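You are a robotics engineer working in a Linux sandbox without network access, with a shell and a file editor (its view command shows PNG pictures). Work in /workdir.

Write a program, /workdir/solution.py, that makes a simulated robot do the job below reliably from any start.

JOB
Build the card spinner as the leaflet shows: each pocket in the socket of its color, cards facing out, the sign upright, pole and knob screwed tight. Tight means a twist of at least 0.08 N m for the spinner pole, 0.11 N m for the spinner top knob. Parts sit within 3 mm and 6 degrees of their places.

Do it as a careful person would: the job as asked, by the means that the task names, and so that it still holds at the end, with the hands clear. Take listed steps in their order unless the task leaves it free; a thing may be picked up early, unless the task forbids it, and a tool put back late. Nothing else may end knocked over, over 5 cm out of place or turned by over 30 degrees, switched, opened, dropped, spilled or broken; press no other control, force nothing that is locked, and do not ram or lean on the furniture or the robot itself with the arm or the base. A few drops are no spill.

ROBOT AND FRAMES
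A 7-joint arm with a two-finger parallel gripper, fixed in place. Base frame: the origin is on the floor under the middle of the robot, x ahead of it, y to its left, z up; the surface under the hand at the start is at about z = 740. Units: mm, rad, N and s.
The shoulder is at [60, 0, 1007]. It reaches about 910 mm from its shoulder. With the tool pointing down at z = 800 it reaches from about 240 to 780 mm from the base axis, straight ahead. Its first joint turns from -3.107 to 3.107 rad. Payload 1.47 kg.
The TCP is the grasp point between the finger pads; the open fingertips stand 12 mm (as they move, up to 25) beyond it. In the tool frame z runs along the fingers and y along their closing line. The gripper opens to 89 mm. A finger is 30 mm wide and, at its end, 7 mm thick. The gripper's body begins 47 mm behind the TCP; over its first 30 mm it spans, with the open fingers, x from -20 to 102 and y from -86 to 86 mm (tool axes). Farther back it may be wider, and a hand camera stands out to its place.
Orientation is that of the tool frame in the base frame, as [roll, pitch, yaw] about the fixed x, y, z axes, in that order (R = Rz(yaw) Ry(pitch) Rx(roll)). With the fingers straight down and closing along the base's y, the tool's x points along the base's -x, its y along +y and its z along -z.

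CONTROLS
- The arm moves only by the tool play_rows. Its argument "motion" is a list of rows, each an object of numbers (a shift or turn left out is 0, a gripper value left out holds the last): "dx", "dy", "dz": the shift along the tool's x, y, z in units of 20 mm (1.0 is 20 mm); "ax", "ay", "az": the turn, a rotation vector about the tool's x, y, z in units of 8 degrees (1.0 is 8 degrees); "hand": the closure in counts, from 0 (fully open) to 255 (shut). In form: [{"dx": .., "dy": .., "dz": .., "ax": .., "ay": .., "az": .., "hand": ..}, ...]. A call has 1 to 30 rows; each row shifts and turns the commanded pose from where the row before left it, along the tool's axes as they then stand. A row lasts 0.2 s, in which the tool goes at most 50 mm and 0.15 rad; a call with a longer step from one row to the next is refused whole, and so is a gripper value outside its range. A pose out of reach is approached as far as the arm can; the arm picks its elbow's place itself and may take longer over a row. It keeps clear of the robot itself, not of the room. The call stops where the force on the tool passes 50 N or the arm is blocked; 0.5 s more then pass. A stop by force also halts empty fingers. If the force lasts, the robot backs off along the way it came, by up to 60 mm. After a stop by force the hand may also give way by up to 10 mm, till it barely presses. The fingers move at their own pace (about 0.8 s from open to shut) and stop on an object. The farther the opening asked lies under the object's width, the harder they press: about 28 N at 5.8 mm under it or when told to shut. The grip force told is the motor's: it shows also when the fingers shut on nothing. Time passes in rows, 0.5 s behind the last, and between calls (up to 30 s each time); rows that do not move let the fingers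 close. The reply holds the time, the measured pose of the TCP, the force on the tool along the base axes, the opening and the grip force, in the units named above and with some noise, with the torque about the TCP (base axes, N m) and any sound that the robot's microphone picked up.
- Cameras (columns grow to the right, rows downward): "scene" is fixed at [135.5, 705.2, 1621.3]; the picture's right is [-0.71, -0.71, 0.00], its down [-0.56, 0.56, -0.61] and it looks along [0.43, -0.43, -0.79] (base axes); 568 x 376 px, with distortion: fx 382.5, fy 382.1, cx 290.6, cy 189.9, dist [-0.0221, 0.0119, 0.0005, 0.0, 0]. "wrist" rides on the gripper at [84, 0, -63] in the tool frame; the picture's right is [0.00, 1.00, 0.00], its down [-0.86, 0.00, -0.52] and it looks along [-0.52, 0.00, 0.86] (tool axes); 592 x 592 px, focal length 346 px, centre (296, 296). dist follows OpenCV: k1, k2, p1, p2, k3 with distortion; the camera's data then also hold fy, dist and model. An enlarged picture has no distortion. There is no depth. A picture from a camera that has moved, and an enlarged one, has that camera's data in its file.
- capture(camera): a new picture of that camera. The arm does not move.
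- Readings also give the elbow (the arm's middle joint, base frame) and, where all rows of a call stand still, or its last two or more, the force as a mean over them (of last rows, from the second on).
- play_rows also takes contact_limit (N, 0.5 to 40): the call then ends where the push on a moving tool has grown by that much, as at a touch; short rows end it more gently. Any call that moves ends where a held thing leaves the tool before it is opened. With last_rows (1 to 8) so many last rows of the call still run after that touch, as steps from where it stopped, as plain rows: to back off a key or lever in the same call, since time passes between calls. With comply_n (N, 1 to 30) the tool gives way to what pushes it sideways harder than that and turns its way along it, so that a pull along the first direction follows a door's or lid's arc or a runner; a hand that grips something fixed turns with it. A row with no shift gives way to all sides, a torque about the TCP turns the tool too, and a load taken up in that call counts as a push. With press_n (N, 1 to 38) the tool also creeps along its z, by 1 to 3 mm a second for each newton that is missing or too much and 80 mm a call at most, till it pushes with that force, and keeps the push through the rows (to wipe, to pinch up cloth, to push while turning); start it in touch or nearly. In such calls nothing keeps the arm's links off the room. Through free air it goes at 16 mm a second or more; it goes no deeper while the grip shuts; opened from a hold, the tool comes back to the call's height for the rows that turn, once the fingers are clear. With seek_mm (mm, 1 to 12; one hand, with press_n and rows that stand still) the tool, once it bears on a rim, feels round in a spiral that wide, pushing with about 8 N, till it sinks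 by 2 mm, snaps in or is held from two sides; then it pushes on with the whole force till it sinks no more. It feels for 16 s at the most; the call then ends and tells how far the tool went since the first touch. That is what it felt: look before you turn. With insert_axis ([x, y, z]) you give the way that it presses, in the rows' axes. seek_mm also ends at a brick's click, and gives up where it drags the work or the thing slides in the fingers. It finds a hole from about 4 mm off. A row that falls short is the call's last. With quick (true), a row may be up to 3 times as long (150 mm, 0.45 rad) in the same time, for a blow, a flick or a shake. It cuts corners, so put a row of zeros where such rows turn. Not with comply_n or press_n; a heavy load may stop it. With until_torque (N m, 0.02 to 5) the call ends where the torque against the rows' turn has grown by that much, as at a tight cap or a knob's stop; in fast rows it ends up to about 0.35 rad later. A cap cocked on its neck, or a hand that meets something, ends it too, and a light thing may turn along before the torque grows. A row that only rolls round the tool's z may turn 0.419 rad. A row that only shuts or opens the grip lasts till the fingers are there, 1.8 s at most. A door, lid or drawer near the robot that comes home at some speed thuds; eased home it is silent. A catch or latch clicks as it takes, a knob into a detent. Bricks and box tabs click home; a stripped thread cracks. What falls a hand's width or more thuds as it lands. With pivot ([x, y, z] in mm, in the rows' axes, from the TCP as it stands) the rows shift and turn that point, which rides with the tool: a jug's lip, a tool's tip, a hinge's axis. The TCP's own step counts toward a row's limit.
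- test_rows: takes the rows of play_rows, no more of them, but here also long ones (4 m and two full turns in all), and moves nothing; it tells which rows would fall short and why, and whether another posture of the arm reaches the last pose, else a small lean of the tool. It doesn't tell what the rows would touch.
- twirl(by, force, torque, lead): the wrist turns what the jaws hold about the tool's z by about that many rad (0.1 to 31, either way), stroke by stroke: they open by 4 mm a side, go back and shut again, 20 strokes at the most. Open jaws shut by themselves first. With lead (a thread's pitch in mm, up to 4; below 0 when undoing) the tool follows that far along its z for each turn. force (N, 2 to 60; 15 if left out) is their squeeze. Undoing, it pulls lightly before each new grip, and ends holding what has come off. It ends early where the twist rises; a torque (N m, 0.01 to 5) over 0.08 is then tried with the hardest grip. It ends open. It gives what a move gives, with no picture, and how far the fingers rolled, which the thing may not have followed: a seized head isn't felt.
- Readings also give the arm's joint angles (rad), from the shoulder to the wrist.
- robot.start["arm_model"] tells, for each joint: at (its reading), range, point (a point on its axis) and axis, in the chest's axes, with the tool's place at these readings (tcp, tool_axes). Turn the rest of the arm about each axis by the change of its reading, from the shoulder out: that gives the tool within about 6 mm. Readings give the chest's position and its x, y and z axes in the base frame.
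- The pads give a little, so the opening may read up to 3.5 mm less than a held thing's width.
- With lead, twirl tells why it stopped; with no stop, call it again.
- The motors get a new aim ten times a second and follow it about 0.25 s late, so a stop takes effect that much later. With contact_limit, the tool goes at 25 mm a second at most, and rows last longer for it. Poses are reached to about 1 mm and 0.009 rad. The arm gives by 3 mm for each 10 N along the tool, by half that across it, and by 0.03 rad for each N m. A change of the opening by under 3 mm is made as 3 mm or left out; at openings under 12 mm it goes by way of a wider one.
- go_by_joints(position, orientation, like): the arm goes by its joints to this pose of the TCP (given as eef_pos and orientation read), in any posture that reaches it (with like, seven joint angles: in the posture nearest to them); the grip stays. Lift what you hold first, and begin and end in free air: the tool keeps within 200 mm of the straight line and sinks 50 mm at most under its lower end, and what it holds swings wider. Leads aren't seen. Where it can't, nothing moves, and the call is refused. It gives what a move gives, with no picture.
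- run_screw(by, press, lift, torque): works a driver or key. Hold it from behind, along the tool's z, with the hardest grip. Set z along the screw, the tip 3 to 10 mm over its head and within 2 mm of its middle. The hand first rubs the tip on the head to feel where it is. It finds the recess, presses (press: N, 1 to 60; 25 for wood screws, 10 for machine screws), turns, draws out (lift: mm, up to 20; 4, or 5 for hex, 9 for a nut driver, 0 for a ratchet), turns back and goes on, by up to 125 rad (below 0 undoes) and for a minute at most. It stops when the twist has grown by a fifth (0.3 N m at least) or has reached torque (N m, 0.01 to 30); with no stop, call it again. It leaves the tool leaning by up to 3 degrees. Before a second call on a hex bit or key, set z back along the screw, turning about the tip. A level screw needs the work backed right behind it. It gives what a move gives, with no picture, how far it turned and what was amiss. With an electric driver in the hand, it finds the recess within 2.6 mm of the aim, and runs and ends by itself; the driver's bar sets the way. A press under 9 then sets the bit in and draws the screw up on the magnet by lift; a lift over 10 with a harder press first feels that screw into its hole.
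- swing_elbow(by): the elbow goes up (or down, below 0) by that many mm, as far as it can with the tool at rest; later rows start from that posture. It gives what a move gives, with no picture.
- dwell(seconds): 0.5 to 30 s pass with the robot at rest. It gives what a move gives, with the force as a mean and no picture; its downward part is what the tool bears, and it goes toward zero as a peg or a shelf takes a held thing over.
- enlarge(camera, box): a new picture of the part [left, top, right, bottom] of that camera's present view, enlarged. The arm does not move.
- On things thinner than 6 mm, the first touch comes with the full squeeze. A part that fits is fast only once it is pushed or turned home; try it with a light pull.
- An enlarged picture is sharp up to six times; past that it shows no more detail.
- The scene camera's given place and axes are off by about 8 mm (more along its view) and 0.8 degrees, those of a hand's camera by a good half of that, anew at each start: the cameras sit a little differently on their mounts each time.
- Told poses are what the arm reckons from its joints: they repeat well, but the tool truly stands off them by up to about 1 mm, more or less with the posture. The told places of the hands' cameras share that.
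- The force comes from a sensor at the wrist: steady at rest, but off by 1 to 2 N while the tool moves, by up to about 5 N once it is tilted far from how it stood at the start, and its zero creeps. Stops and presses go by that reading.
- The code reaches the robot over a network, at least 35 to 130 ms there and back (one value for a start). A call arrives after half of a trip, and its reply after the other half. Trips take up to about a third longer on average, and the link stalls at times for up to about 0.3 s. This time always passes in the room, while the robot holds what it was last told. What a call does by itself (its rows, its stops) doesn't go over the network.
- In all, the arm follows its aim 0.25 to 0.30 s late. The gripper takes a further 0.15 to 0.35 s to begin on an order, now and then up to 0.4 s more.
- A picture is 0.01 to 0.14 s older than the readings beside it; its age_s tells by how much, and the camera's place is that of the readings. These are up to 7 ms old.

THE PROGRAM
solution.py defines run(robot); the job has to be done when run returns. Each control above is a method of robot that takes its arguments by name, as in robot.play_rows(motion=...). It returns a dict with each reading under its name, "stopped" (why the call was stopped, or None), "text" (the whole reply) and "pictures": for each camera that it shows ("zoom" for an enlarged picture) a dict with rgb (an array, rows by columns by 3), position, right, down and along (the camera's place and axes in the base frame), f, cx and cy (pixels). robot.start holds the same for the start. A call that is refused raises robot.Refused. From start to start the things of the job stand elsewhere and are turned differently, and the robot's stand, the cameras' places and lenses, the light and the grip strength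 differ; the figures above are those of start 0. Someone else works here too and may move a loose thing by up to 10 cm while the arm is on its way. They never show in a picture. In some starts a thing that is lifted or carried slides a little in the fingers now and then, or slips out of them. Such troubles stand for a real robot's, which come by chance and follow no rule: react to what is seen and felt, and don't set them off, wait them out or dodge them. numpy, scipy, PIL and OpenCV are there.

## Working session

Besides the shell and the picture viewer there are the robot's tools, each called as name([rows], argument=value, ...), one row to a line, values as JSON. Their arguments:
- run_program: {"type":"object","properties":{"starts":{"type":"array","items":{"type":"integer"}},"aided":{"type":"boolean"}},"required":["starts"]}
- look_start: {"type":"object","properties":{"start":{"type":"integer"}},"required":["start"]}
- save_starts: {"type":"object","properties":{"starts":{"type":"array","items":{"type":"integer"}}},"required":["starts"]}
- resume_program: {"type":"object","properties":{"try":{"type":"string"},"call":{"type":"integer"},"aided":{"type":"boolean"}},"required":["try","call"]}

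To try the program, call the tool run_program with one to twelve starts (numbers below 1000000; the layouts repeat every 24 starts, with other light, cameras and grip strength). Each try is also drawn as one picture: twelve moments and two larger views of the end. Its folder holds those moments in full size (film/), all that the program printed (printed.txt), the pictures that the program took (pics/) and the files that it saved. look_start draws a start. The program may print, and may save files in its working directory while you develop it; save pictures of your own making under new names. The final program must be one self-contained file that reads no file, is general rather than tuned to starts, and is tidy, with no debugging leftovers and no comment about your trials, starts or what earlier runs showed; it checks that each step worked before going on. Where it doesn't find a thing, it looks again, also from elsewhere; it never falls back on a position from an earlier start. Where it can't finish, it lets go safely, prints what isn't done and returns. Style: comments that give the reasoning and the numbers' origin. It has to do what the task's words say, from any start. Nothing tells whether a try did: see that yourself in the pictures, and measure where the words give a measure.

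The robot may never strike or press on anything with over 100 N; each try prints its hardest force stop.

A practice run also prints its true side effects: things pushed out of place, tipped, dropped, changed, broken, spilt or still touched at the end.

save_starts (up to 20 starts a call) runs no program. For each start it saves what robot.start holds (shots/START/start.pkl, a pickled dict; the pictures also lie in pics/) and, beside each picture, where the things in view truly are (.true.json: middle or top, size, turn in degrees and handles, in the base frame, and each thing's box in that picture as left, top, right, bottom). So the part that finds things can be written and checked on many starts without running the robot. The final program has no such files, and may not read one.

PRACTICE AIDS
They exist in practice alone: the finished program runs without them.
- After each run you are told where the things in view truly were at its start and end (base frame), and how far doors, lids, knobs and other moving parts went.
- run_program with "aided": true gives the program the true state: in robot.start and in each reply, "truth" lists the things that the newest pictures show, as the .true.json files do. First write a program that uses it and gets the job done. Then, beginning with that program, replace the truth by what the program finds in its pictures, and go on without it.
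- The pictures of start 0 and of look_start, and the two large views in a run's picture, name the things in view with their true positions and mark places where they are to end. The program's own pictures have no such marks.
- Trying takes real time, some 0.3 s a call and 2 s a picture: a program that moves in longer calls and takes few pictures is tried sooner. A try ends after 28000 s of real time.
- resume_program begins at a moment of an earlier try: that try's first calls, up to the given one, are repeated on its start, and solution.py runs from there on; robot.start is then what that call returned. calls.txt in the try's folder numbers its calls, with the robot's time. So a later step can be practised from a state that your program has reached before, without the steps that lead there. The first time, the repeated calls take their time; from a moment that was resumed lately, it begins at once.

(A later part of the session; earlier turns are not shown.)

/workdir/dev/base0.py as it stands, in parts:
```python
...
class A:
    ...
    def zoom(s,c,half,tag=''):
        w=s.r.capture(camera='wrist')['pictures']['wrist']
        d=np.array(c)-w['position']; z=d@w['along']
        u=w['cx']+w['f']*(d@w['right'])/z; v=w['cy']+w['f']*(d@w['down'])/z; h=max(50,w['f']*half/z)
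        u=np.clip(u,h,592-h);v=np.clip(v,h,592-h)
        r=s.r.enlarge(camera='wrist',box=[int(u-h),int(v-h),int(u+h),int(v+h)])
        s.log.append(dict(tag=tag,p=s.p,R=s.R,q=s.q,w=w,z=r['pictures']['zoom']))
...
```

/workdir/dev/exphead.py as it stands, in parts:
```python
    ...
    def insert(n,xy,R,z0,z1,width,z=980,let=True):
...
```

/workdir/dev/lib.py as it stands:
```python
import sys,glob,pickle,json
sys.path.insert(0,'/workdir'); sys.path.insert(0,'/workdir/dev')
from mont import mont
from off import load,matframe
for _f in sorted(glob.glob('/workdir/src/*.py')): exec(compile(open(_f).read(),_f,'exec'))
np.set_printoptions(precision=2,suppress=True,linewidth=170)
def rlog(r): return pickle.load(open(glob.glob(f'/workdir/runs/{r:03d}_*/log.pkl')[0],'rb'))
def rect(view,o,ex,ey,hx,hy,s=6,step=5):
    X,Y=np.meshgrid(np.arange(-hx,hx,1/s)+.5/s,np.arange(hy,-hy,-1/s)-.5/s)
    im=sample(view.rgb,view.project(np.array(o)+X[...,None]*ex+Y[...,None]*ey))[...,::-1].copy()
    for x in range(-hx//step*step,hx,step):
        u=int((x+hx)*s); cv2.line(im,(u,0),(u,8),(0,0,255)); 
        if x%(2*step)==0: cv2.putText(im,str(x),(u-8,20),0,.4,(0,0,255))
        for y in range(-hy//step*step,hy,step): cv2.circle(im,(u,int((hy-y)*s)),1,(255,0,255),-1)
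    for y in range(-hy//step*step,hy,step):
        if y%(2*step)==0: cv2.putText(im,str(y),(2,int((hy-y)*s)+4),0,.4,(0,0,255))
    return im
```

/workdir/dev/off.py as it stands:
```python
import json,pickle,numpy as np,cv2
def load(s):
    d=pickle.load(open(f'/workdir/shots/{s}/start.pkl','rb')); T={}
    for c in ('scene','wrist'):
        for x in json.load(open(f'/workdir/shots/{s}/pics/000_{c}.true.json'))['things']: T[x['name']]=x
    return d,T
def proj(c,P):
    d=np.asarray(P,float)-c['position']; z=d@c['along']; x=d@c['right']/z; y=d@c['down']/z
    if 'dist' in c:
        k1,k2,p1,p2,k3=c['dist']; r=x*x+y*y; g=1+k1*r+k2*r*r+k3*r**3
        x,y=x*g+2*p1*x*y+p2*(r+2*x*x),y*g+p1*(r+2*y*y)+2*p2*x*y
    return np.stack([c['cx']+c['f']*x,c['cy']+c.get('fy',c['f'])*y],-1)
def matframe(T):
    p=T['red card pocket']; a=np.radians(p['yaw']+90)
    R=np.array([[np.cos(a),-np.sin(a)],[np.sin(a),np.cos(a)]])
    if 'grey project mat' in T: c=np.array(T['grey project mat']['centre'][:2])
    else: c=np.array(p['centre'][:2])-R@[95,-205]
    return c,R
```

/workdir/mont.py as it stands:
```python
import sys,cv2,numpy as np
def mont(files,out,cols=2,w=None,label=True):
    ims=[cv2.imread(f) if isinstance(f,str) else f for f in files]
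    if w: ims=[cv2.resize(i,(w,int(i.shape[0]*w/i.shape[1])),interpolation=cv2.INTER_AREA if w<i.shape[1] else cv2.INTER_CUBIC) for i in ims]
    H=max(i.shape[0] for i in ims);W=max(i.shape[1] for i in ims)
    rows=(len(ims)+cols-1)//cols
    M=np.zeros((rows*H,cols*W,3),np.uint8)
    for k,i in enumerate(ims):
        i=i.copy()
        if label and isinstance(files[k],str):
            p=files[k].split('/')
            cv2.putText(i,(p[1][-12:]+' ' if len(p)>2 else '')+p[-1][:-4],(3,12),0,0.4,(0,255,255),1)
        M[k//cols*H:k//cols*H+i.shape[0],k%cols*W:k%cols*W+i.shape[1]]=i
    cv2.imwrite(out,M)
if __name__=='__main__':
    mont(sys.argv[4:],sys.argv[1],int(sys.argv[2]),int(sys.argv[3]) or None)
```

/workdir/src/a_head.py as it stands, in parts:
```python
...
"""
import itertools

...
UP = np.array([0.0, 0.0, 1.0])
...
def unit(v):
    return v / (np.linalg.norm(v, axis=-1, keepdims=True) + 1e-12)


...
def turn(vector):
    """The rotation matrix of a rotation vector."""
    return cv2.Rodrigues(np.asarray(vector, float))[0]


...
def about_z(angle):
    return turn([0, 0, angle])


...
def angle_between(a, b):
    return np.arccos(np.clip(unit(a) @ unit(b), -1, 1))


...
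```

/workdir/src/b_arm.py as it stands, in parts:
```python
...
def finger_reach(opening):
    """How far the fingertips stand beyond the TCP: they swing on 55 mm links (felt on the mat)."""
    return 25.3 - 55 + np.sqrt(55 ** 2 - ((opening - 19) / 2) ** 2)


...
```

run_program(starts=[24,25,27,28,29,30,35,37,40,41,42,45], aided=true)

```text
start 24: the program ran to its end; ended at 42 s after 23 calls; force stops 0; side effects: none; picture: runs/011_start24/film.png
truly, at the start (base frame, mm): spinner foot middle [612.0, 297.0, 783.0], turned -16.0 degrees; bearing ring middle [467.0, 129.0, 754.0], turned 180.0 degrees; spinner turntable middle [644.0, 594.0, 758.0], turned 9.0 degrees; brass collar middle [572.0, 421.0, 754.0], turned -29.0 degrees; red card pocket middle [672.0, 84.0, 791.0], turned -89.0 degrees; yellow card pocket middle [561.0, 137.0, 791.0], turned -89.0 degrees; green card pocket middle [675.0, -31.0, 791.0], turned -89.0 degrees; blue card pocket middle [563.0, 22.0, 791.0], turned -89.0 degrees; sign plate middle [422.0, 561.0, 753.0], turned -75.0 degrees; sign drum middle [448.0, 319.0, 766.0], turned 66.0 degrees; spinner pole middle [470.0, -40.0, 824.0], turned -89.0 degrees; spinner top knob middle [596.0, -105.0, 763.0], turned -18.0 degrees; pole peg holder middle [470.0, -40.0, 760.0], turned -89.0 degrees; grey project mat middle [573.0, 287.0, 744.0], turned -89.0 degrees
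truly, at the end (base frame, mm): spinner foot middle [612.0, 297.0, 783.0], turned -16.0 degrees; bearing ring middle [467.0, 129.0, 754.0], turned 180.0 degrees; spinner turntable middle [644.0, 594.0, 758.0], turned 9.0 degrees; brass collar middle [572.0, 421.0, 754.0], turned -29.0 degrees; red card pocket middle [672.0, 84.0, 791.0], turned -89.0 degrees; yellow card pocket middle [561.0, 137.0, 791.0], turned -89.0 degrees; green card pocket middle [675.0, -31.0, 791.0], turned -89.0 degrees; blue card pocket middle [563.0, 22.0, 791.0], turned -89.0 degrees; sign plate middle [422.0, 561.0, 753.0], turned -75.0 degrees; sign drum middle [448.0, 319.0, 766.0], turned 66.0 degrees; spinner pole middle [470.0, -40.0, 824.0], turned -89.0 degrees; spinner top knob middle [596.0, -105.0, 763.0], turned -18.0 degrees; grey project mat middle [573.0, 287.0, 744.0], turned -89.0 degrees; card spinner leaflet middle [917.0, 255.0, 873.0], turned -91.0 degrees
mat [582.09 290.69 749.  ] 0.025726934851611406

calls 24 real 31 cpu 2

start 25: the program ran to its end; ended at 43 s after 23 calls; force stops 0; side effects: none; picture: runs/011_start25/film.png
truly, at the start (base frame, mm): spinner foot middle [596.0, 271.0, 783.0], turned 0.0 degrees; bearing ring middle [436.0, 72.0, 754.0], turned -50.0 degrees; spinner turntable middle [709.0, 499.0, 758.0], turned -18.0 degrees; brass collar middle [426.0, 272.0, 754.0], turned -114.0 degrees; red card pocket middle [723.0, 52.0, 791.0], turned -90.0 degrees; yellow card pocket middle [614.0, 108.0, 791.0], turned -90.0 degrees; green card pocket middle [722.0, -63.0, 791.0], turned -90.0 degrees; blue card pocket middle [613.0, -7.0, 791.0], turned -90.0 degrees; sign plate middle [445.0, 450.0, 753.0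], turned 158.0 degrees; sign drum middle [665.0, -46.0, 766.0], turned -85.0 degrees; spinner pole middle [517.0, -66.0, 824.0], turned -90.0 degrees; spinner top knob middle [584.0, -84.0, 763.0], turned 12.0 degrees; grey project mat middle [630.0, 258.0, 744.0], turned -90.0 degrees
truly, at the end (base frame, mm): spinner foot middle [596.0, 271.0, 783.0], turned 0.0 degrees; bearing ring middle [436.0, 72.0, 754.0], turned -50.0 degrees; spinner turntable middle [709.0, 499.0, 758.0], turned -18.0 degrees; brass collar middle [426.0, 272.0, 754.0], turned -114.0 degrees; red card pocket middle [723.0, 52.0, 791.0], turned -90.0 degrees; yellow card pocket middle [614.0, 108.0, 791.0], turned -90.0 degrees; green card pocket middle [722.0, -63.0, 791.0], turned -90.0 degrees; blue card pocket middle [613.0, -7.0, 791.0], turned -90.0 degrees; sign plate middle [445.0, 450.0, 753.0], turned 158.0 degrees; sign drum middle [665.0, -46.0, 766.0], turned -85.0 degrees; spinner pole middle [517.0, -66.0, 824.0], turned -90.0 degrees; spinner top knob middle [584.0, -84.0, 763.0], turned 12.0 degrees; grey project mat middle [630.0, 258.0, 744.0], turned -90.0 degrees; card spinner leaflet middle [974.0, 227.0, 873.0], turned -91.0 degrees
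mat [640.12 259.78 749.  ] -0.00469412159598007

calls 24 real 33 cpu 2

start 27: the program ran to its end; ended at 43 s after 23 calls; force stops 0; side effects: none; picture: runs/011_start27/film.png
truly, at the start (base frame, mm): spinner foot middle [666.0, 234.0, 783.0], turned -99.0 degrees; bearing ring middle [447.0, 257.0, 754.0], turned 171.0 degrees; spinner turntable middle [701.0, 542.0, 758.0], turned 71.0 degrees; brass collar middle [450.0, 562.0, 754.0], turned -168.0 degrees; red card pocket middle [723.0, 16.0, 791.0], turned -90.0 degrees; yellow card pocket middle [613.0, 71.0, 791.0], turned -90.0 degrees; green card pocket middle [723.0, -99.0, 791.0], turned -90.0 degrees; blue card pocket middle [613.0, -44.0, 791.0], turned -90.0 degrees; sign plate middle [523.0, 479.0, 753.0], turned -170.0 degrees; sign drum middle [481.0, 165.0, 766.0], turned -76.0 degrees; spinner pole middle [518.0, -104.0, 824.0], turned -90.0 degrees; spinner top knob middle [506.0, 305.0, 763.0], turned 22.0 degrees; pole peg holder middle [518.0, -104.0, 760.0], turned -90.0 degrees
truly, at the end (base frame, mm): spinner foot middle [666.0, 234.0, 783.0], turned -99.0 degrees; bearing ring middle [447.0, 257.0, 754.0], turned 171.0 degrees; spinner turntable middle [701.0, 542.0, 758.0], turned 71.0 degrees; brass collar middle [450.0, 562.0, 754.0], turned -168.0 degrees; red card pocket middle [723.0, 16.0, 791.0], turned -90.0 degrees; yellow card pocket middle [613.0, 71.0, 791.0], turned -90.0 degrees; green card pocket middle [723.0, -99.0, 791.0], turned -90.0 degrees; blue card pocket middle [613.0, -44.0, 791.0], turned -90.0 degrees; sign plate middle [523.0, 479.0, 753.0], turned -170.0 degrees; sign drum middle [481.0, 165.0, 766.0], turned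 -76.0 degrees; spinner pole middle [518.0, -104.0, 824.0], turned -90.0 degrees; spinner top knob middle [506.0, 305.0, 763.0], turned 22.0 degrees; grey project mat middle [628.0, 221.0, 744.0], turned -90.0 degrees; card spinner leaflet middle [961.0, 284.0, 873.0], turned -91.0 degrees
mat [638.2 220.5 749. ] -0.003139341830351166

calls 24 real 33 cpu 2

start 28: the program ran to its end; ended at 42 s after 23 calls; force stops 0; side effects: none; picture: runs/011_start28/film.png
truly, at the start (base frame, mm): spinner foot middle [664.0, 306.0, 783.0], turned 73.0 degrees; bearing ring middle [404.0, 375.0, 754.0], turned -37.0 degrees; spinner turntable middle [689.0, 513.0, 758.0], turned 103.0 degrees; brass collar middle [433.0, 303.0, 754.0], turned 39.0 degrees; red card pocket middle [667.0, 105.0, 791.0], turned -90.0 degrees; yellow card pocket middle [557.0, 160.0, 791.0], turned -90.0 degrees; green card pocket middle [667.0, -10.0, 791.0], turned -90.0 degrees; blue card pocket middle [557.0, 45.0, 791.0], turned -90.0 degrees; sign plate middle [486.0, 657.0, 753.0], turned 90.0 degrees; sign drum middle [454.0, 479.0, 766.0], turned -49.0 degrees; spinner pole middle [462.0, -15.0, 824.0], turned -90.0 degrees; spinner top knob middle [525.0, -111.0, 756.0], turned -102.0 degrees; grey project mat middle [572.0, 310.0, 744.0], turned -90.0 degrees
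truly, at the end (base frame, mm): spinner foot middle [664.0, 306.0, 783.0], turned 73.0 degrees; bearing ring middle [404.0, 375.0, 754.0], turned -37.0 degrees; spinner turntable middle [689.0, 513.0, 758.0], turned 103.0 degrees; brass collar middle [433.0, 303.0, 754.0], turned 39.0 degrees; red card pocket middle [667.0, 105.0, 791.0], turned -90.0 degrees; yellow card pocket middle [557.0, 160.0, 791.0], turned -90.0 degrees; green card pocket middle [667.0, -10.0, 791.0], turned -90.0 degrees; blue card pocket middle [557.0, 45.0, 791.0], turned -90.0 degrees; sign plate middle [486.0, 657.0, 753.0], turned 90.0 degrees; sign drum middle [454.0, 479.0, 766.0], turned -49.0 degrees; spinner pole middle [462.0, -15.0, 824.0], turned -90.0 degrees; spinner top knob middle [525.0, -111.0, 756.0], turned -102.0 degrees; grey project mat middle [572.0, 310.0, 744.0], turned -90.0 degrees; card spinner leaflet middle [905.0, 296.0, 873.0], turned -89.0 degrees
mat [581.33 312.06 749.  ] 0.007220813464190246

calls 24 real 32 cpu 2

start 29: the program ran to its end; ended at 42 s after 23 calls; force stops 0; side effects: none; picture: runs/011_start29/film.png
truly, at the start (base frame, mm): spinner foot middle [624.0, 233.0, 783.0], turned -47.0 degrees; bearing ring middle [423.0, 256.0, 754.0], turned 50.0 degrees; spinner turntable middle [621.0, 483.0, 758.0], turned 89.0 degrees; brass collar middle [647.0, 365.0, 754.0], turned -3.0 degrees; red card pocket middle [659.0, -37.0, 791.0], turned -91.0 degrees; yellow card pocket middle [550.0, 21.0, 791.0], turned -91.0 degrees; green card pocket middle [656.0, -152.0, 791.0], turned -91.0 degrees; blue card pocket middle [547.0, -94.0, 791.0], turned -91.0 degrees; sign plate middle [384.0, 490.0, 753.0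], turned 148.0 degrees; sign drum middle [414.0, 55.0, 766.0], turned -72.0 degrees; spinner pole middle [451.0, -152.0, 824.0], turned -91.0 degrees; spinner top knob middle [717.0, -15.0, 763.0], turned -91.0 degrees; pole peg holder middle [451.0, -152.0, 760.0], turned -91.0 degrees
truly, at the end (base frame, mm): spinner foot middle [624.0, 233.0, 783.0], turned -47.0 degrees; bearing ring middle [423.0, 256.0, 754.0], turned 50.0 degrees; spinner turntable middle [621.0, 483.0, 758.0], turned 89.0 degrees; brass collar middle [647.0, 365.0, 754.0], turned -3.0 degrees; red card pocket middle [659.0, -37.0, 791.0], turned -91.0 degrees; yellow card pocket middle [550.0, 21.0, 791.0], turned -91.0 degrees; green card pocket middle [656.0, -152.0, 791.0], turned -91.0 degrees; blue card pocket middle [547.0, -94.0, 791.0], turned -91.0 degrees; sign plate middle [384.0, 490.0, 753.0], turned 148.0 degrees; sign drum middle [414.0, 55.0, 766.0], turned -72.0 degrees; spinner pole middle [451.0, -152.0, 824.0], turned -91.0 degrees; spinner top knob middle [717.0, -15.0, 763.0], turned -91.0 degrees; grey project mat middle [568.0, 170.0, 744.0], turned -91.0 degrees; card spinner leaflet middle [920.0, 221.0, 873.0], turned -93.0 degrees; pole peg holder middle [451.0, -152.0, 760.0], turned -91.0 degrees
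mat [575.1  167.31 749.  ] -0.02214291242646732

calls 24 real 33 cpu 2

start 30: the program ran to its end; ended at 40 s after 23 calls; force stops 0; side effects: none; picture: runs/011_start30/film.png
truly, at the start (base frame, mm): spinner foot middle [598.0, 170.0, 783.0], turned 88.0 degrees; bearing ring middle [379.0, 300.0, 754.0], turned 117.0 degrees; spinner turntable middle [620.0, 497.0, 758.0], turned 173.0 degrees; brass collar middle [414.0, 207.0, 754.0], turned 0.0 degrees; red card pocket middle [670.0, -18.0, 791.0], turned -91.0 degrees; yellow card pocket middle [561.0, 39.0, 791.0], turned -91.0 degrees; green card pocket middle [669.0, -133.0, 791.0], turned -91.0 degrees; blue card pocket middle [560.0, -76.0, 791.0], turned -91.0 degrees; sign plate middle [468.0, 388.0, 753.0], turned 148.0 degrees; sign drum middle [409.0, -218.0, 764.0], turned 156.0 degrees; spinner pole middle [464.0, -135.0, 824.0], turned -91.0 degrees; spinner top knob middle [709.0, 55.0, 763.0], turned 147.0 degrees; grey project mat middle [579.0, 188.0, 744.0], turned -91.0 degrees; pole peg holder middle [464.0, -135.0, 760.0], turned -91.0 degrees
truly, at the end (base frame, mm): spinner foot middle [598.0, 170.0, 783.0], turned 88.0 degrees; bearing ring middle [379.0, 300.0, 754.0], turned 117.0 degrees; spinner turntable middle [620.0, 497.0, 758.0], turned 173.0 degrees; brass collar middle [414.0, 207.0, 754.0], turned 0.0 degrees; red card pocket middle [670.0, -18.0, 791.0], turned -91.0 degrees; yellow card pocket middle [561.0, 39.0, 791.0], turned -91.0 degrees; green card pocket middle [669.0, -133.0, 791.0], turned -91.0 degrees; blue card pocket middle [560.0, -76.0, 791.0], turned -91.0 degrees; sign plate middle [468.0, 388.0, 753.0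], turned 148.0 degrees; sign drum middle [409.0, -218.0, 764.0], turned 156.0 degrees; spinner pole middle [464.0, -135.0, 824.0], turned -91.0 degrees; spinner top knob middle [709.0, 55.0, 763.0], turned 147.0 degrees; grey project mat middle [579.0, 188.0, 744.0], turned -91.0 degrees; card spinner leaflet middle [931.0, 173.0, 873.0], turned -91.0 degrees
mat [587.42 187.59 749.  ] -0.015493174381388182

calls 24 real 30 cpu 2

start 35: the program ran to its end; ended at 44 s after 23 calls; force stops 0; side effects: none; picture: runs/011_start35/film.png
truly, at the start (base frame, mm): spinner foot middle [646.0, 246.0, 783.0], turned -15.0 degrees; bearing ring middle [334.0, 66.0, 754.0], turned 12.0 degrees; spinner turntable middle [553.0, 521.0, 758.0], turned 99.0 degrees; brass collar middle [556.0, 395.0, 754.0], turned -131.0 degrees; red card pocket middle [618.0, 17.0, 791.0], turned -89.0 degrees; yellow card pocket middle [507.0, 71.0, 791.0], turned -89.0 degrees; green card pocket middle [619.0, -98.0, 791.0], turned -89.0 degrees; blue card pocket middle [509.0, -44.0, 791.0], turned -89.0 degrees; sign plate middle [392.0, 345.0, 753.0], turned 20.0 degrees; sign drum middle [542.0, -190.0, 763.0], turned -150.0 degrees; spinner pole middle [414.0, -106.0, 824.0], turned -89.0 degrees; spinner top knob middle [384.0, 219.0, 763.0], turned -100.0 degrees; pole peg holder middle [414.0, -106.0, 760.0], turned -89.0 degrees; grey project mat middle [521.0, 221.0, 744.0], turned -89.0 degrees
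truly, at the end (base frame, mm): spinner foot middle [646.0, 246.0, 783.0], turned -15.0 degrees; bearing ring middle [334.0, 66.0, 754.0], turned 12.0 degrees; spinner turntable middle [553.0, 521.0, 758.0], turned 99.0 degrees; brass collar middle [556.0, 395.0, 754.0], turned -131.0 degrees; red card pocket middle [618.0, 17.0, 791.0], turned -89.0 degrees; yellow card pocket middle [507.0, 71.0, 791.0], turned -89.0 degrees; green card pocket middle [619.0, -98.0, 791.0], turned -89.0 degrees; sign plate middle [392.0, 345.0, 753.0], turned 20.0 degrees; spinner pole middle [414.0, -106.0, 824.0], turned -89.0 degrees; spinner top knob middle [384.0, 219.0, 763.0], turned -100.0 degrees; grey project mat middle [521.0, 221.0, 744.0], turned -89.0 degrees; card spinner leaflet middle [865.0, 238.0, 873.0], turned -93.0 degrees
mat [531.94 222.97 749.  ] 0.009332620704507577

calls 24 real 33 cpu 2

start 37: the program ran to its end; ended at 42 s after 23 calls; force stops 0; side effects: none; picture: runs/011_start37/film.png
truly, at the start (base frame, mm): spinner foot middle [567.0, 357.0, 783.0], turned -98.0 degrees; bearing ring middle [488.0, 56.0, 754.0], turned 136.0 degrees; spinner turntable middle [624.0, 547.0, 758.0], turned 170.0 degrees; brass collar middle [387.0, 152.0, 754.0], turned 91.0 degrees; red card pocket middle [664.0, 32.0, 791.0], turned -91.0 degrees; yellow card pocket middle [555.0, 89.0, 791.0], turned -91.0 degrees; green card pocket middle [661.0, -83.0, 791.0], turned -91.0 degrees; blue card pocket middle [552.0, -26.0, 791.0], turned -91.0 degrees; sign plate middle [415.0, 601.0, 753.0], turned 16.0 degrees; sign drum middle [418.0, 251.0, 766.0], turned -115.0 degrees; spinner pole middle [456.0, -83.0, 824.0],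 turned -91.0 degrees; spinner top knob middle [594.0, -154.0, 763.0], turned -99.0 degrees; pole peg holder middle [456.0, -83.0, 760.0], turned -91.0 degrees; grey project mat middle [574.0, 239.0, 744.0], turned -91.0 degrees
truly, at the end (base frame, mm): spinner foot middle [567.0, 357.0, 783.0], turned -98.0 degrees; bearing ring middle [488.0, 56.0, 754.0], turned 136.0 degrees; spinner turntable middle [624.0, 547.0, 758.0], turned 170.0 degrees; brass collar middle [387.0, 152.0, 754.0], turned 91.0 degrees; red card pocket middle [664.0, 32.0, 791.0], turned -91.0 degrees; yellow card pocket middle [555.0, 89.0, 791.0], turned -91.0 degrees; green card pocket middle [661.0, -83.0, 791.0], turned -91.0 degrees; blue card pocket middle [552.0, -26.0, 791.0], turned -91.0 degrees; sign plate middle [415.0, 601.0, 753.0], turned 16.0 degrees; sign drum middle [418.0, 251.0, 766.0], turned -115.0 degrees; spinner pole middle [456.0, -83.0, 824.0], turned -91.0 degrees; spinner top knob middle [594.0, -154.0, 763.0], turned -99.0 degrees; grey project mat middle [574.0, 239.0, 744.0], turned -91.0 degrees; card spinner leaflet middle [921.0, 223.0, 873.0], turned -92.0 degrees
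mat [590.32 242.55 749.  ] -0.019957567159101207

calls 24 real 30 cpu 2

start 40: the program ran to its end; ended at 42 s after 23 calls; force stops 0; side effects: none; picture: runs/011_start40/film.png
truly, at the start (base frame, mm): spinner foot middle [572.0, 189.0, 783.0], turned -92.0 degrees; bearing ring middle [401.0, 197.0, 754.0], turned -169.0 degrees; spinner turntable middle [633.0, 425.0, 758.0], turned -143.0 degrees; brass collar middle [724.0, 196.0, 754.0], turned -144.0 degrees; red card pocket middle [661.0, -19.0, 791.0], turned -92.0 degrees; yellow card pocket middle [553.0, 39.0, 791.0], turned -92.0 degrees; green card pocket middle [658.0, -134.0, 791.0], turned -92.0 degrees; blue card pocket middle [550.0, -76.0, 791.0], turned -92.0 degrees; sign drum middle [573.0, -151.0, 766.0], turned 93.0 degrees; spinner pole middle [453.0, -133.0, 824.0], turned -92.0 degrees; spinner top knob middle [504.0, -48.0, 763.0], turned 18.0 degrees; grey project mat middle [572.0, 189.0, 744.0], turned -92.0 degrees; pole peg holder middle [453.0, -133.0, 760.0], turned -92.0 degrees
truly, at the end (base frame, mm): spinner foot middle [572.0, 189.0, 783.0], turned -92.0 degrees; bearing ring middle [401.0, 197.0, 754.0], turned -169.0 degrees; spinner turntable middle [633.0, 425.0, 758.0], turned -143.0 degrees; brass collar middle [724.0, 196.0, 754.0], turned -144.0 degrees; red card pocket middle [661.0, -19.0, 791.0], turned -92.0 degrees; yellow card pocket middle [553.0, 39.0, 791.0], turned -92.0 degrees; green card pocket middle [658.0, -134.0, 791.0], turned -92.0 degrees; blue card pocket middle [550.0, -76.0, 791.0], turned -92.0 degrees; sign plate middle [453.0, 579.0, 753.0], turned -41.0 degrees; sign drum middle [573.0, -151.0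, 766.0], turned 93.0 degrees; spinner pole middle [453.0, -133.0, 824.0], turned -92.0 degrees; spinner top knob middle [504.0, -48.0, 763.0], turned 18.0 degrees; grey project mat middle [572.0, 189.0, 744.0], turned -92.0 degrees; card spinner leaflet middle [929.0, 168.0, 873.0], turned -91.0 degrees
mat [578.29 190.68 749.  ] -0.027357039038819402

calls 24 real 31 cpu 2

start 41: the program ran to its end; ended at 49 s after 23 calls; force stops 0; side effects: none; picture: runs/011_start41/film.png
truly, at the start (base frame, mm): spinner foot middle [432.0, 314.0, 783.0], turned -172.0 degrees; bearing ring middle [611.0, 200.0, 754.0], turned -8.0 degrees; spinner turntable middle [652.0, 517.0, 758.0], turned 140.0 degrees; brass collar middle [604.0, 372.0, 754.0], turned -178.0 degrees; red card pocket middle [664.0, 100.0, 791.0], turned -91.0 degrees; yellow card pocket middle [555.0, 156.0, 791.0], turned -91.0 degrees; green card pocket middle [662.0, -15.0, 791.0], turned -91.0 degrees; blue card pocket middle [553.0, 41.0, 791.0], turned -91.0 degrees; sign plate middle [382.0, 619.0, 753.0], turned -17.0 degrees; sign drum middle [604.0, 30.0, 766.0], turned 169.0 degrees; spinner pole middle [457.0, -18.0, 824.0], turned -91.0 degrees; spinner top knob middle [588.0, 275.0, 763.0], turned 52.0 degrees; pole peg holder middle [457.0, -18.0, 760.0], turned -91.0 degrees
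truly, at the end (base frame, mm): spinner foot middle [432.0, 314.0, 783.0], turned -172.0 degrees; bearing ring middle [611.0, 200.0, 754.0], turned -8.0 degrees; spinner turntable middle [652.0, 517.0, 758.0], turned 140.0 degrees; brass collar middle [604.0, 372.0, 754.0], turned -178.0 degrees; yellow card pocket middle [555.0, 156.0, 791.0], turned -91.0 degrees; green card pocket middle [662.0, -15.0, 791.0], turned -91.0 degrees; sign plate middle [382.0, 619.0, 753.0], turned -17.0 degrees; spinner pole middle [457.0, -18.0, 824.0], turned -91.0 degrees; spinner top knob middle [588.0, 275.0, 763.0], turned 52.0 degrees; grey project mat middle [571.0, 306.0, 744.0], turned -91.0 degrees
mat [578.5 309.1 749. ] -0.0058858327863689375

calls 24 real 35 cpu 2

start 42: the program ran to its end; ended at 48 s after 23 calls; force stops 0; side effects: none; picture: runs/011_start42/film.png
truly, at the start (base frame, mm): spinner foot middle [383.0, 200.0, 783.0], turned 2.0 degrees; bearing ring middle [676.0, 216.0, 754.0], turned 119.0 degrees; spinner turntable middle [588.0, 371.0, 758.0], turned 9.0 degrees; brass collar middle [337.0, 87.0, 754.0], turned -3.0 degrees; red card pocket middle [610.0, -28.0, 791.0], turned -91.0 degrees; yellow card pocket middle [501.0, 29.0, 791.0], turned -91.0 degrees; green card pocket middle [608.0, -143.0, 791.0], turned -91.0 degrees; blue card pocket middle [499.0, -85.0, 791.0], turned -91.0 degrees; sign plate middle [385.0, 444.0, 753.0], turned 71.0 degrees; sign drum middle [434.0, -17.0, 766.0], turned -167.0 degrees; spinner pole middle [403.0, -144.0, 824.0], turned -91.0 degrees; spinner top knob middle [554.0, -9.0, 763.0], turned -150.0 degrees; pole peg holder middle [403.0, -144.0, 760.0], turned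 -91.0 degrees
truly, at the end (base frame, mm): spinner foot middle [383.0, 200.0, 783.0], turned 2.0 degrees; bearing ring middle [676.0, 216.0, 754.0], turned 119.0 degrees; spinner turntable middle [588.0, 371.0, 758.0], turned 9.0 degrees; brass collar middle [337.0, 87.0, 754.0], turned -3.0 degrees; red card pocket middle [610.0, -28.0, 791.0], turned -91.0 degrees; yellow card pocket middle [501.0, 29.0, 791.0], turned -91.0 degrees; green card pocket middle [608.0, -143.0, 791.0], turned -91.0 degrees; sign plate middle [385.0, 444.0, 753.0], turned 71.0 degrees; sign drum middle [434.0, -17.0, 766.0], turned -167.0 degrees; grey project mat middle [519.0, 179.0, 744.0], turned -91.0 degrees; card spinner leaflet middle [867.0, 161.0, 873.0], turned -94.0 degrees
mat [525.35 179.48 749.  ] -0.018179235516505576

calls 24 real 35 cpu 2

start 45: the program ran to its end; ended at 42 s after 23 calls; force stops 0; side effects: none; picture: runs/011_start45/film.png
truly, at the start (base frame, mm): spinner foot middle [749.0, 165.0, 783.0], turned -84.0 degrees; bearing ring middle [449.0, 224.0, 754.0], turned -168.0 degrees; spinner turntable middle [705.0, 382.0, 758.0], turned 115.0 degrees; brass collar middle [421.0, 506.0, 754.0], turned -30.0 degrees; red card pocket middle [709.0, -46.0, 791.0], turned -90.0 degrees; yellow card pocket middle [599.0, 8.0, 791.0], turned -90.0 degrees; green card pocket middle [710.0, -161.0, 791.0], turned -90.0 degrees; blue card pocket middle [600.0, -107.0, 791.0], turned -90.0 degrees; sign plate middle [529.0, 181.0, 753.0], turned 58.0 degrees; sign drum middle [674.0, 31.0, 766.0], turned 178.0 degrees; spinner pole middle [505.0, -168.0, 824.0], turned -90.0 degrees; spinner top knob middle [652.0, -207.0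, 763.0], turned -148.0 degrees
truly, at the end (base frame, mm): spinner foot middle [749.0, 165.0, 783.0], turned -84.0 degrees; bearing ring middle [449.0, 224.0, 754.0], turned -168.0 degrees; spinner turntable middle [705.0, 382.0, 758.0], turned 115.0 degrees; red card pocket middle [709.0, -46.0, 791.0], turned -90.0 degrees; yellow card pocket middle [599.0, 8.0, 791.0], turned -90.0 degrees; green card pocket middle [710.0, -161.0, 791.0], turned -90.0 degrees; blue card pocket middle [600.0, -107.0, 791.0], turned -90.0 degrees; sign plate middle [529.0, 181.0, 753.0], turned 58.0 degrees; sign drum middle [674.0, 31.0, 766.0], turned 178.0 degrees; spinner pole middle [505.0, -168.0, 824.0], turned -90.0 degrees; spinner top knob middle [652.0, -207.0, 763.0], turned -148.0 degrees; grey project mat middle [612.0, 158.0, 744.0], turned -90.0 degrees
mat [616.51 158.87 749.  ] 0.00627707248746912

calls 24 real 32 cpu 2
```

```bash
cd /workdir; grep -h "^cal" runs/011*/out.txt | sed 's/np.float64//g; s/\([0-9]\.[0-9][0-9]\)[0-9]*/\1/g'
```

```text
cal (array([-5.49, -0.38, -3.55,  0.01,  0.  , -0.  ]), (749.03), (0.02), (0.89)) near only (array([-4.96, -0.74, -3.51,  0.  , -0.  , -0.  ]), (748.94), (0.02), (0.92))
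cal (array([-1.03, -1.55, -0.41, -0.  , -0.  , -0.01]), (749.05), (-0.00), (0.88)) near only (array([-0.77, -1.61, -0.43, -0.  , -0.  , -0.01]), (749.07), (-0.00), (0.92))
cal (array([-4.32,  0.19, -9.08, -0.  ,  0.01,  0.  ]), (748.70), (-0.00), (0.83)) near only (array([-4.55,  0.03, -9.14, -0.  ,  0.01,  0.  ]), (748.73), (-0.00), (0.92))
cal (array([-0.48, -2.29,  2.74,  0.  , -0.  ,  0.01]), (749.13), (0.00), (0.89)) near only (array([-0.29, -2.6 ,  2.64,  0.  , -0.  ,  0.01]), (749.20), (0.00), (0.91))
cal (array([ 0.73, -1.76,  7.98, -0.  , -0.01,  0.01]), (748.78), (-0.02), (0.84)) near only (array([ 0.64, -1.85,  7.96, -0.  , -0.01,  0.01]), (748.78), (-0.02), (0.89))
cal (array([-1.28,  5.2 , -3.55, -0.  ,  0.  ,  0.01]), (750.10), (-0.01), (0.88)) near only (array([-1.31,  4.96, -3.64, -0.  ,  0.  ,  0.  ]), (750.19), (-0.01), (0.93))
cal (array([-4.46,  1.03, -5.09,  0.  , -0.  , -0.  ]), (749.65), (0.01), (0.87)) near only (array([-4.24,  0.8 , -5.03,  0.  , -0.  ,  0.  ]), (749.60), (0.00), (0.92))
cal (array([-7.04,  0.25,  0.84,  0.01, -0.  , -0.  ]), (749.10), (-0.02), (0.88)) near only (array([-7.17,  0.1 ,  0.67,  0.01,  0.  , -0.01]), (749.26), (-0.02), (0.91))
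cal (array([ 1.44,  5.81, -1.27,  0.01, -0.  ,  0.  ]), (749.35), (-0.02), (0.86)) near only (array([ 1.18,  5.84, -1.43,  0.01, -0.  ,  0.  ]), (749.45), (-0.02), (0.91))
cal (array([-4.28,  0.42,  4.42,  0.  , -0.01,  0.01]), (749.48), (-0.01), (0.88)) near only (array([-4.23,  0.4 ,  4.38, -0.  , -0.01,  0.01]), (749.56), (-0.01), (0.94))
cal (array([-1.29, -5.86,  9.95, -0.  ,  0.  ,  0.  ]), (748.81), (-0.01), (0.90)) near only (array([-1.65, -5.78,  9.92, -0.  ,  0.  ,  0.  ]), (748.80), (-0.01), (0.94))
cal (array([-2.73,  4.09,  0.75, -0.02,  0.  , -0.01]), (749.89), (0.00), (0.87)) near only (array([-2.85,  3.92,  0.7 , -0.02,  0.  , -0.01]), (749.92), (0.00), (0.91))
```

```bash
cd /workdir && python3 -c "
import sys; sys.path.insert(0,'dev')
from lib import *
L=rlog(4)
print([(i,e.get('tag'),list(e.keys())) for i,e in enumerate(L)][:3])
import glob
fs=sorted(glob.glob('runs/004_start0/pics/*zoom.png')); print(len(fs)); mont(fs[:24],'tmp/m.png',6,320)
"
```

```text
[(0, 'sign drum', ['tag', 'p', 'R', 'q', 'w', 'z']), (1, 'sign drum', ['tag', 'p', 'R', 'q', 'w', 'z']), (2, 'sign drum', ['tag', 'p', 'R', 'q', 'w', 'z'])]
27
```

View /workdir/tmp/m.png

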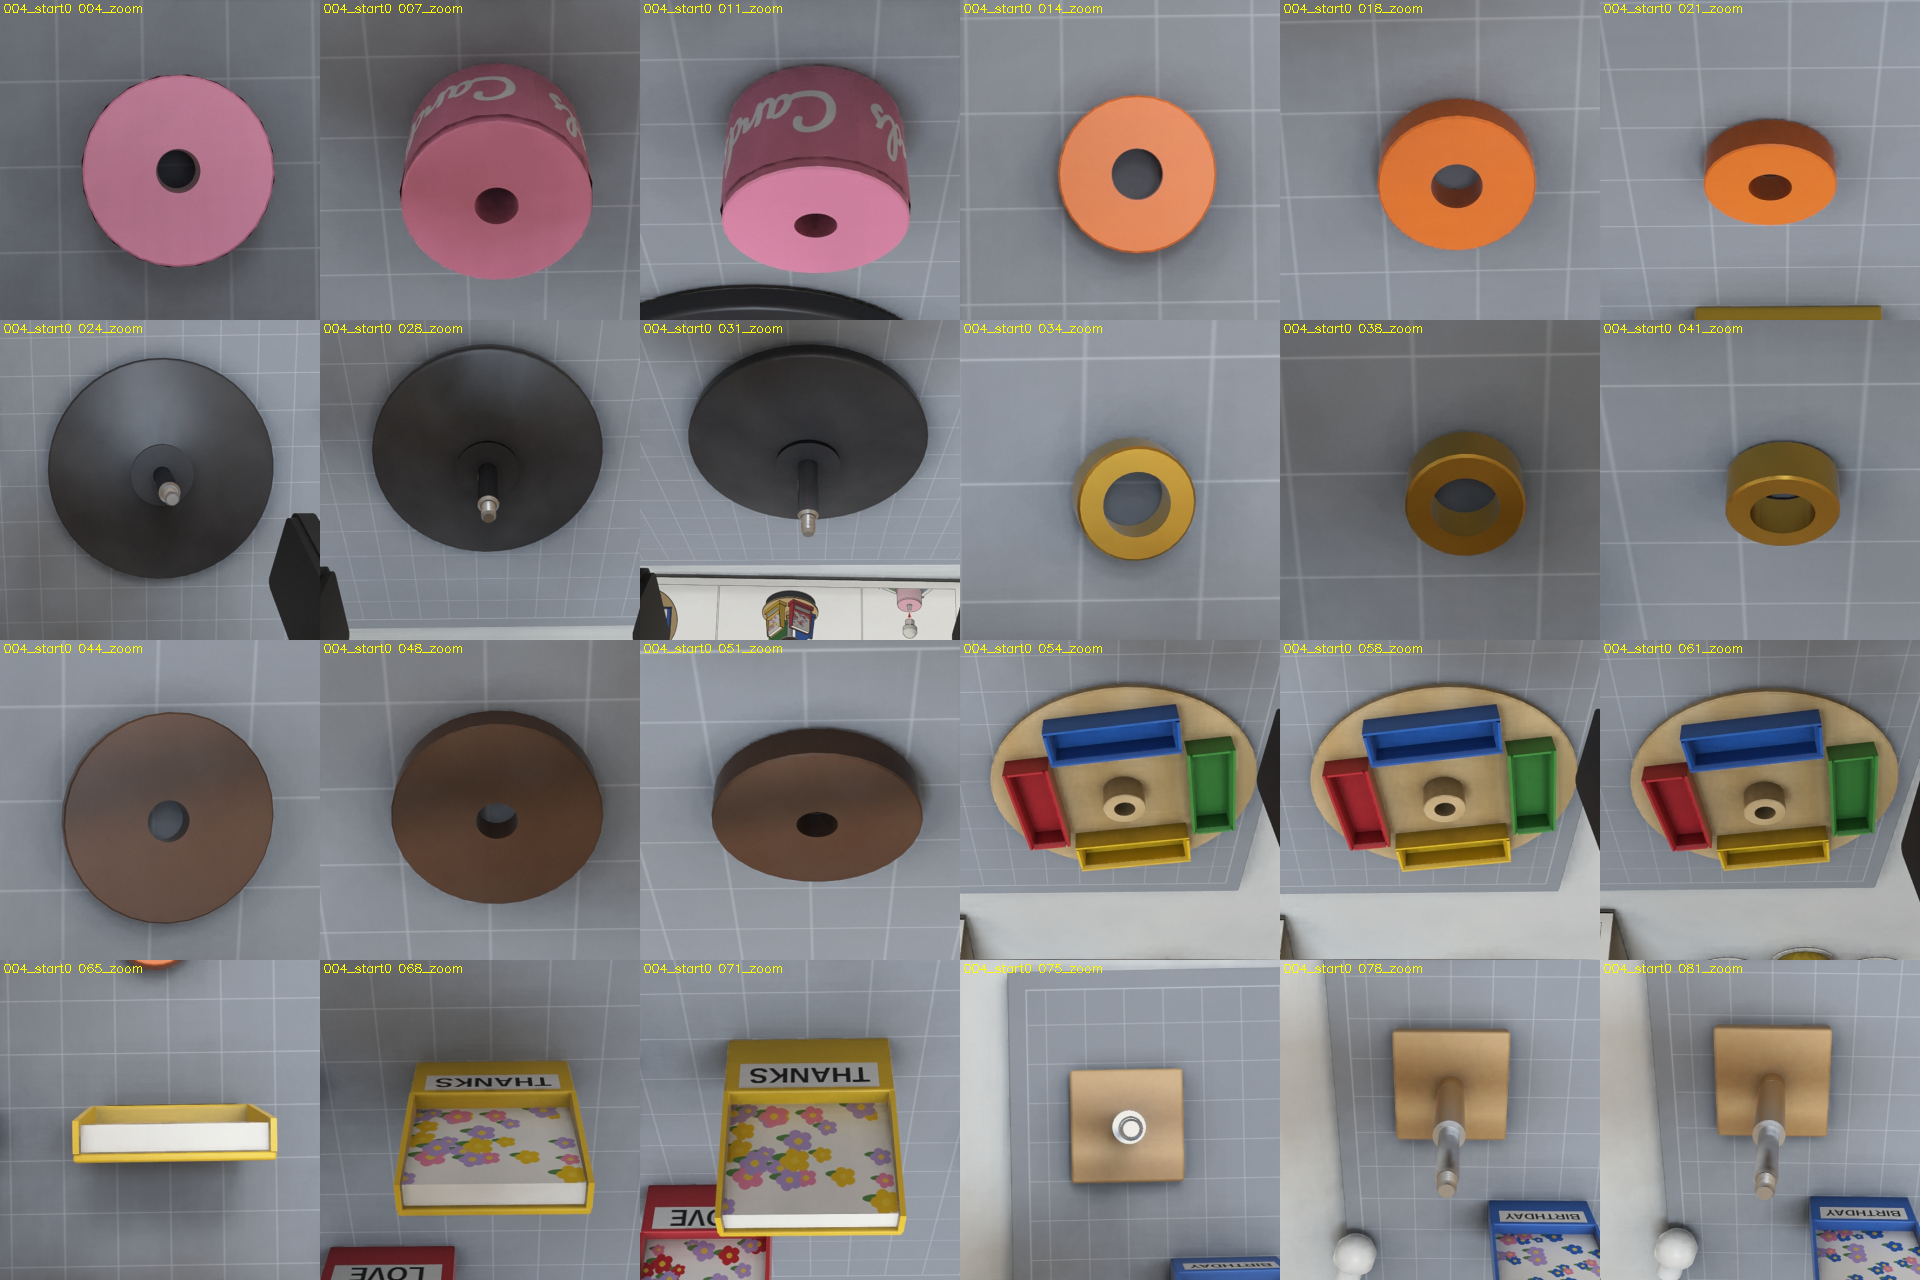

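```bash
cd /workdir && git init -q . 2>/dev/null; mv src/c_view.py src/d_view.py; cat > src/c_solids.py <<'E'


# ---------------------------------------------------------------- solids

def lathe(*profile):
    """Corners of a turned piece, from (radius, height) pairs."""
    sides = 48 if max(radius for radius, _ in profile) > 30 else 24
    angles = np.arange(sides) * 2 * np.pi / sides
    rim = np.stack([np.cos(angles), np.sin(angles), 0 * angles], 1) * (1 + (np.pi / sides) ** 2 / 3)
    return np.concatenate([radius * rim + z * UP for radius, z in profile])


def disc(radius, bottom, top):
    return lathe((radius, bottom), (radius, top))


def block(xs, ys, zs):
    return np.array(list(itertools.product(xs, ys, zs)), float)


def frame(xs, ys, zs):
    """The four corners of a flat block, in their order round it."""
    return block(xs, ys, zs)[[0, 1, 3, 2]]


def strokes(starts, ends, step):
    """Points along line segments: (segment's index, point, direction, length that it stands for)."""
    lengths = np.linalg.norm(ends - starts, axis=1)
    numbers = np.ceil(lengths / step).astype(int)
    index = np.repeat(np.arange(len(starts)), numbers)
    t = np.concatenate([(np.arange(n) + 0.5) / n for n in numbers])
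    along = (ends - starts)[index]
    return index, starts[index] + t[:, None] * along, unit(along), (lengths / numbers)[index]


class Shape:
    """A union of convex pieces, with points along its edges and on its skin.

    pieces: (corners, colour). patches: (outline, outward normal, colour) of flat, convex marks
    such as holes and labels. A colour of None is one that can't be relied on.
    """

    def __init__(self, pieces, patches=(), step=3.0):
        self.planes, edges, skin = [], [], []
        chance = np.random.default_rng(0)
        for corners, colour in pieces:
            hull = ConvexHull(corners)
            normals, triangles = hull.equations[:, :3], hull.points[hull.simplices]
            self.planes.append(np.unique(hull.equations.round(4), axis=0))
            face, k = np.nonzero((hull.neighbors > np.arange(len(normals))[:, None])
                                 & (np.einsum("fc,fkc->fk", normals, normals[hull.neighbors]) < 0.9999))
            index, *line = strokes(triangles[face, k - 1], triangles[face, k - 2], step)
            edges.append((*line, normals[face][index], normals[hull.neighbors[face, k]][index]))
            areas = np.linalg.norm(np.cross(*(triangles[:, 1:] - triangles[:, :1]).swapaxes(0, 1)), axis=1)
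            face = chance.choice(len(areas), int(hull.area / step ** 2) + 8, p=areas / areas.sum())
            points = np.einsum("fk,fkc->fc", chance.dirichlet([1, 1, 1], len(face)), triangles[face])
            skin.append((points, normals[face], np.full(len(face), colour, object)))
        points, normals, colours = map(np.concatenate, zip(*skin))
        for outline, normal, colour in patches:
            sides = np.roll(outline, -1, 0) - outline
            index, *line = strokes(outline, outline + sides, step)
            edges.append((*line, *np.tile(np.array(normal, float), (2, len(index), 1))))
            hand = np.cross(sides, points[:, None] - outline) @ normal
            colours[((hand > 0).all(1) | (hand < 0).all(1)) & (abs((points - outline[0]) @ normal) < 1)] = colour
        outer = chance.permutation(np.flatnonzero(self.distance(points + 0.5 * normals) > 0))
        self.skin, self.skin_normals, self.skin_colours = points[outer], normals[outer], colours[outer]
        self.edge, self.edge_along, self.edge_length, self.left, self.right = map(np.concatenate, zip(*edges))
        bend = (self.left * self.right).sum(1)
        self.drawn = (bend < 0.7) | (bend > 0.99999)
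        self.corners = np.concatenate([corners for corners, _ in pieces])
        self.points = np.concatenate([self.skin, self.corners])
        self.middle = (self.corners.min(0) + self.corners.max(0)) / 2
        self.radius = np.linalg.norm(self.corners - self.middle, axis=1).max()

    def distance(self, points):
        """A lower bound on each point's distance from the shape; below 0 inside it."""
        return np.min([(points @ planes[:, :3].T + planes[:, 3]).max(1) for planes in self.planes], 0)

    def hides(self, points, eye):
        """Which points have a piece between them and the eye (0.4 mm of skin doesn't count)."""
        rays = unit(eye - points)
        to_middle = self.middle - points
        passing = to_middle - rays * np.maximum((to_middle * rays).sum(1), 0)[:, None]
        hidden = np.zeros(len(points), bool)
        index = np.flatnonzero(np.linalg.norm(passing, axis=1) < self.radius)
        for planes in self.planes if len(index) else ():
            near = points[index] @ planes[:, :3].T + planes[:, 3] + 0.4
            far = planes[:, :3] @ eye + planes[:, 3] + 0.4
            crossing = near / (near - far + 1e-9)
            enters = np.where(near > 0, np.where(far > 0, 2, crossing), 0).max(1)
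            leaves = np.where((near <= 0) & (far > 0), crossing, 1).min(1)
            hidden[index] |= enters < leaves
        return hidden


class Thing:
    """A shape at a pose."""

    def __init__(self, shape, p, R=np.eye(3)):
        self.shape, self.p, self.R = shape, np.array(p, float), R

    def to_world(self, points):
        return self.p + points @ self.R.T

    def to_local(self, points):
        return (points - self.p) @ self.R

    @property
    def middle(self):
        return self.to_world(self.shape.middle)

    @property
    def tilt(self):
        return angle_between(self.R[:, 2], UP)

    @property
    def heights(self):
        z = self.to_world(self.shape.corners)[:, 2]
        return z.min(), z.max()

    def moved(self, shift=0.0, rotation=np.eye(3)):
        """The same shape, turned about its middle and shifted."""
        return Thing(self.shape, self.middle + shift + rotation @ (self.p - self.middle), rotation @ self.R)

    def seen_from(self, p, R):
        """Its pose in the frame (p, R)."""
        return Thing(self.shape, (self.p - p) @ R, R.T @ self.R)

    def carried_to(self, p, R):
        """The inverse of seen_from."""
        return Thing(self.shape, p + R @ self.p, R @ self.R)


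@functools.lru_cache(None)
def hand_shape(opening):
    """The gripper in the tool frame: the maker's figures, and the fingers as the camera shows them."""
    tip, y = finger_reach(opening), opening / 2
    pieces = [block((-22, 22), (-40, 40), (-77, -47)), disc(50, -300, -150),
              block((-38, 38), (-48, 48), (-150, -77))]
    for side in (-1, 1):
        pieces += [block((-15, 15), (side * y, side * (y + 7)), (tip, tip - 19)),
                   block((-15, 15), (side * y, side * (y + 13)), (tip - 19, tip - 62)),
                   np.r_[block((-17, 17), (side * (y + 5), side * (y + 22)), [tip - 48]),
                         block((-17, 17), (side * 10, side * (y + 42)), (-60, -80))]]
    # The camera comes last, as it can't hide anything from itself.
    pieces.append(np.r_[block((62, 108), (-22, 22), (-95, -42)), block([38], (-12, 12), (-140, -100))])
    return Shape([(corners, None) for corners in pieces], step=12.0)


# ---------------------------------------------------------------- the kit

# Each part's origin is the middle of its underside, with z up as it sits in the spinner.
# The sizes were measured in close views against the mat's grid.
SOCKET_RADIUS = 52.5
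SOCKET_HEADINGS = {"yellow": 0.0, "green": np.pi / 2, "blue": np.pi, "red": -np.pi / 2}


def washer(radius, bore, height, colour):
    return Shape([(disc(radius, 0, height), colour)],
                 [(lathe((bore, 0)), -UP, None), (lathe((bore, height)), UP, None)], step=radius / 9)


def turntable_shape():
    pieces = [(disc(84, 0, 4.5), "wood"), (disc(13, 4, 19), "wood")]
    for colour, angle in SOCKET_HEADINGS.items():
        socket = block((SOCKET_RADIUS - 12.7, SOCKET_RADIUS + 12.7), (-37, 37), (4, 17))
        pieces.append((socket @ about_z(angle).T, colour))
    return Shape(pieces, [(lathe((6.5, 19)), UP, None)], step=4.0)


def pocket_shape(colour):
    """The cards face -y. They stand in a tray with a low front wall and sloping side walls."""
    pieces = [(block((-34, 34), (-10, 10), (0, 30)), colour),
              (block((-34, 34), (6.5, 10), (29, 84)), colour),
              (block((-31.3, 31.3), (-2.7, 6.5), (29, 84)), "card")]
    for xs in ((-34, -31.3), (31.3, 34)):
        pieces.append((np.r_[block(xs, (-10, 10), [29]), block(xs, (-4, 10), [84])], colour))
    return Shape(pieces, [(frame((-28, 28), [-10], (14.3, 27.5)), [0, -1, 0], "card")])


FOOT = Shape([(lathe((75, 0), (75, 8), (19, 15)), "black"), (disc(19, 14, 18), "black"),
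              (disc(6, 17, 57), "black"), (disc(4, 56, 68), None)], step=4.0)
HOLDER = Shape([(block((-35, 35), (-35, 35), (0, 12)), "wood"), (disc(3.5, 11, 21), "wood")])
RING = washer(20, 6.5, 10, "orange")
TURNTABLE = turntable_shape()
COLLAR = washer(11.5, 6.5, 9.5, "brass")
POLE = Shape([(disc(8, 0, 72), None), (disc(5, 71, 115), None), (disc(4, 114, 125), None)], step=2.0)
POCKETS = {colour: pocket_shape(colour) for colour in SOCKET_HEADINGS}
PLATE = washer(28, 5.5, 9, "brown")
DRUM = washer(24, 5.5, 34, "pink")
KNOB = Shape([(disc(9, 0, 12), "white"),
              (lathe((9, 11.5), (14, 16), (14, 26), (10, 32.5), (4, 35)), "white")],
             [(lathe((4, 0)), -UP, None)], step=1.5)
E
sed -i 's/^import itertools/import functools\nimport itertools/' src/a_head.py
cat >> dev/lib.py <<'E'
NAMES={'spinner foot':FOOT,'bearing ring':RING,'spinner turntable':TURNTABLE,'brass collar':COLLAR,'spinner pole':POLE,'sign plate':PLATE,'sign drum':DRUM,'spinner top knob':KNOB,'pole peg holder':HOLDER,**{c+' card pocket':s for c,s in POCKETS.items()}}
def true_thing(x,dz=0):
    sh=NAMES[x['name']]; R=about_z(np.radians(x['yaw']))
    if sh is KNOB and x['tilt']>10: R=R@turn([0,-np.radians(x['tilt']),0])
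    t=Thing(sh,[0,0,0],R); t=t.moved(np.array(x['centre'])-t.middle)
    if x['tilt']<3: t.p[2]=x['foot_top_z'][0]
    t.p[2]+=dz
    return t
def things_of(T): return {n:true_thing(x) for n,x in T.items() if n in NAMES}
E
time python3 -c "
import sys; sys.path.insert(0,'dev')
from lib import *
for n,s in NAMES.items(): print(n,len(s.edge),s.drawn.sum(),len(s.skin),[len(p) for p in s.planes])
h=hand_shape(40); print(len(h.edge),len(h.points))
"
```

```text
spinner foot 1680 480 2595 [98, 26, 26, 26]
bearing ring 312 192 772 [26]
spinner turntable 1032 840 3709 [50, 26, 6, 6, 6, 6]
brass collar 432 240 938 [26]
spinner pole 1728 192 1422 [26, 26, 26]
sign plate 264 192 680 [26]
sign drum 504 192 1239 [26]
spinner top knob 1128 192 1445 [26, 98]
pole peg holder 352 256 1496 [6, 26]
yellow card pocket 768 768 2123 [6, 6, 6, 6, 6]
green card pocket 768 768 2123 [6, 6, 6, 6, 6]
blue card pocket 768 768 2123 [6, 6, 6, 6, 6]
red card pocket 768 768 2123 [6, 6, 6, 6, 6]
1192 1148
real	0m0.329s
user	0m0.589s
sys	0m0.024s
```

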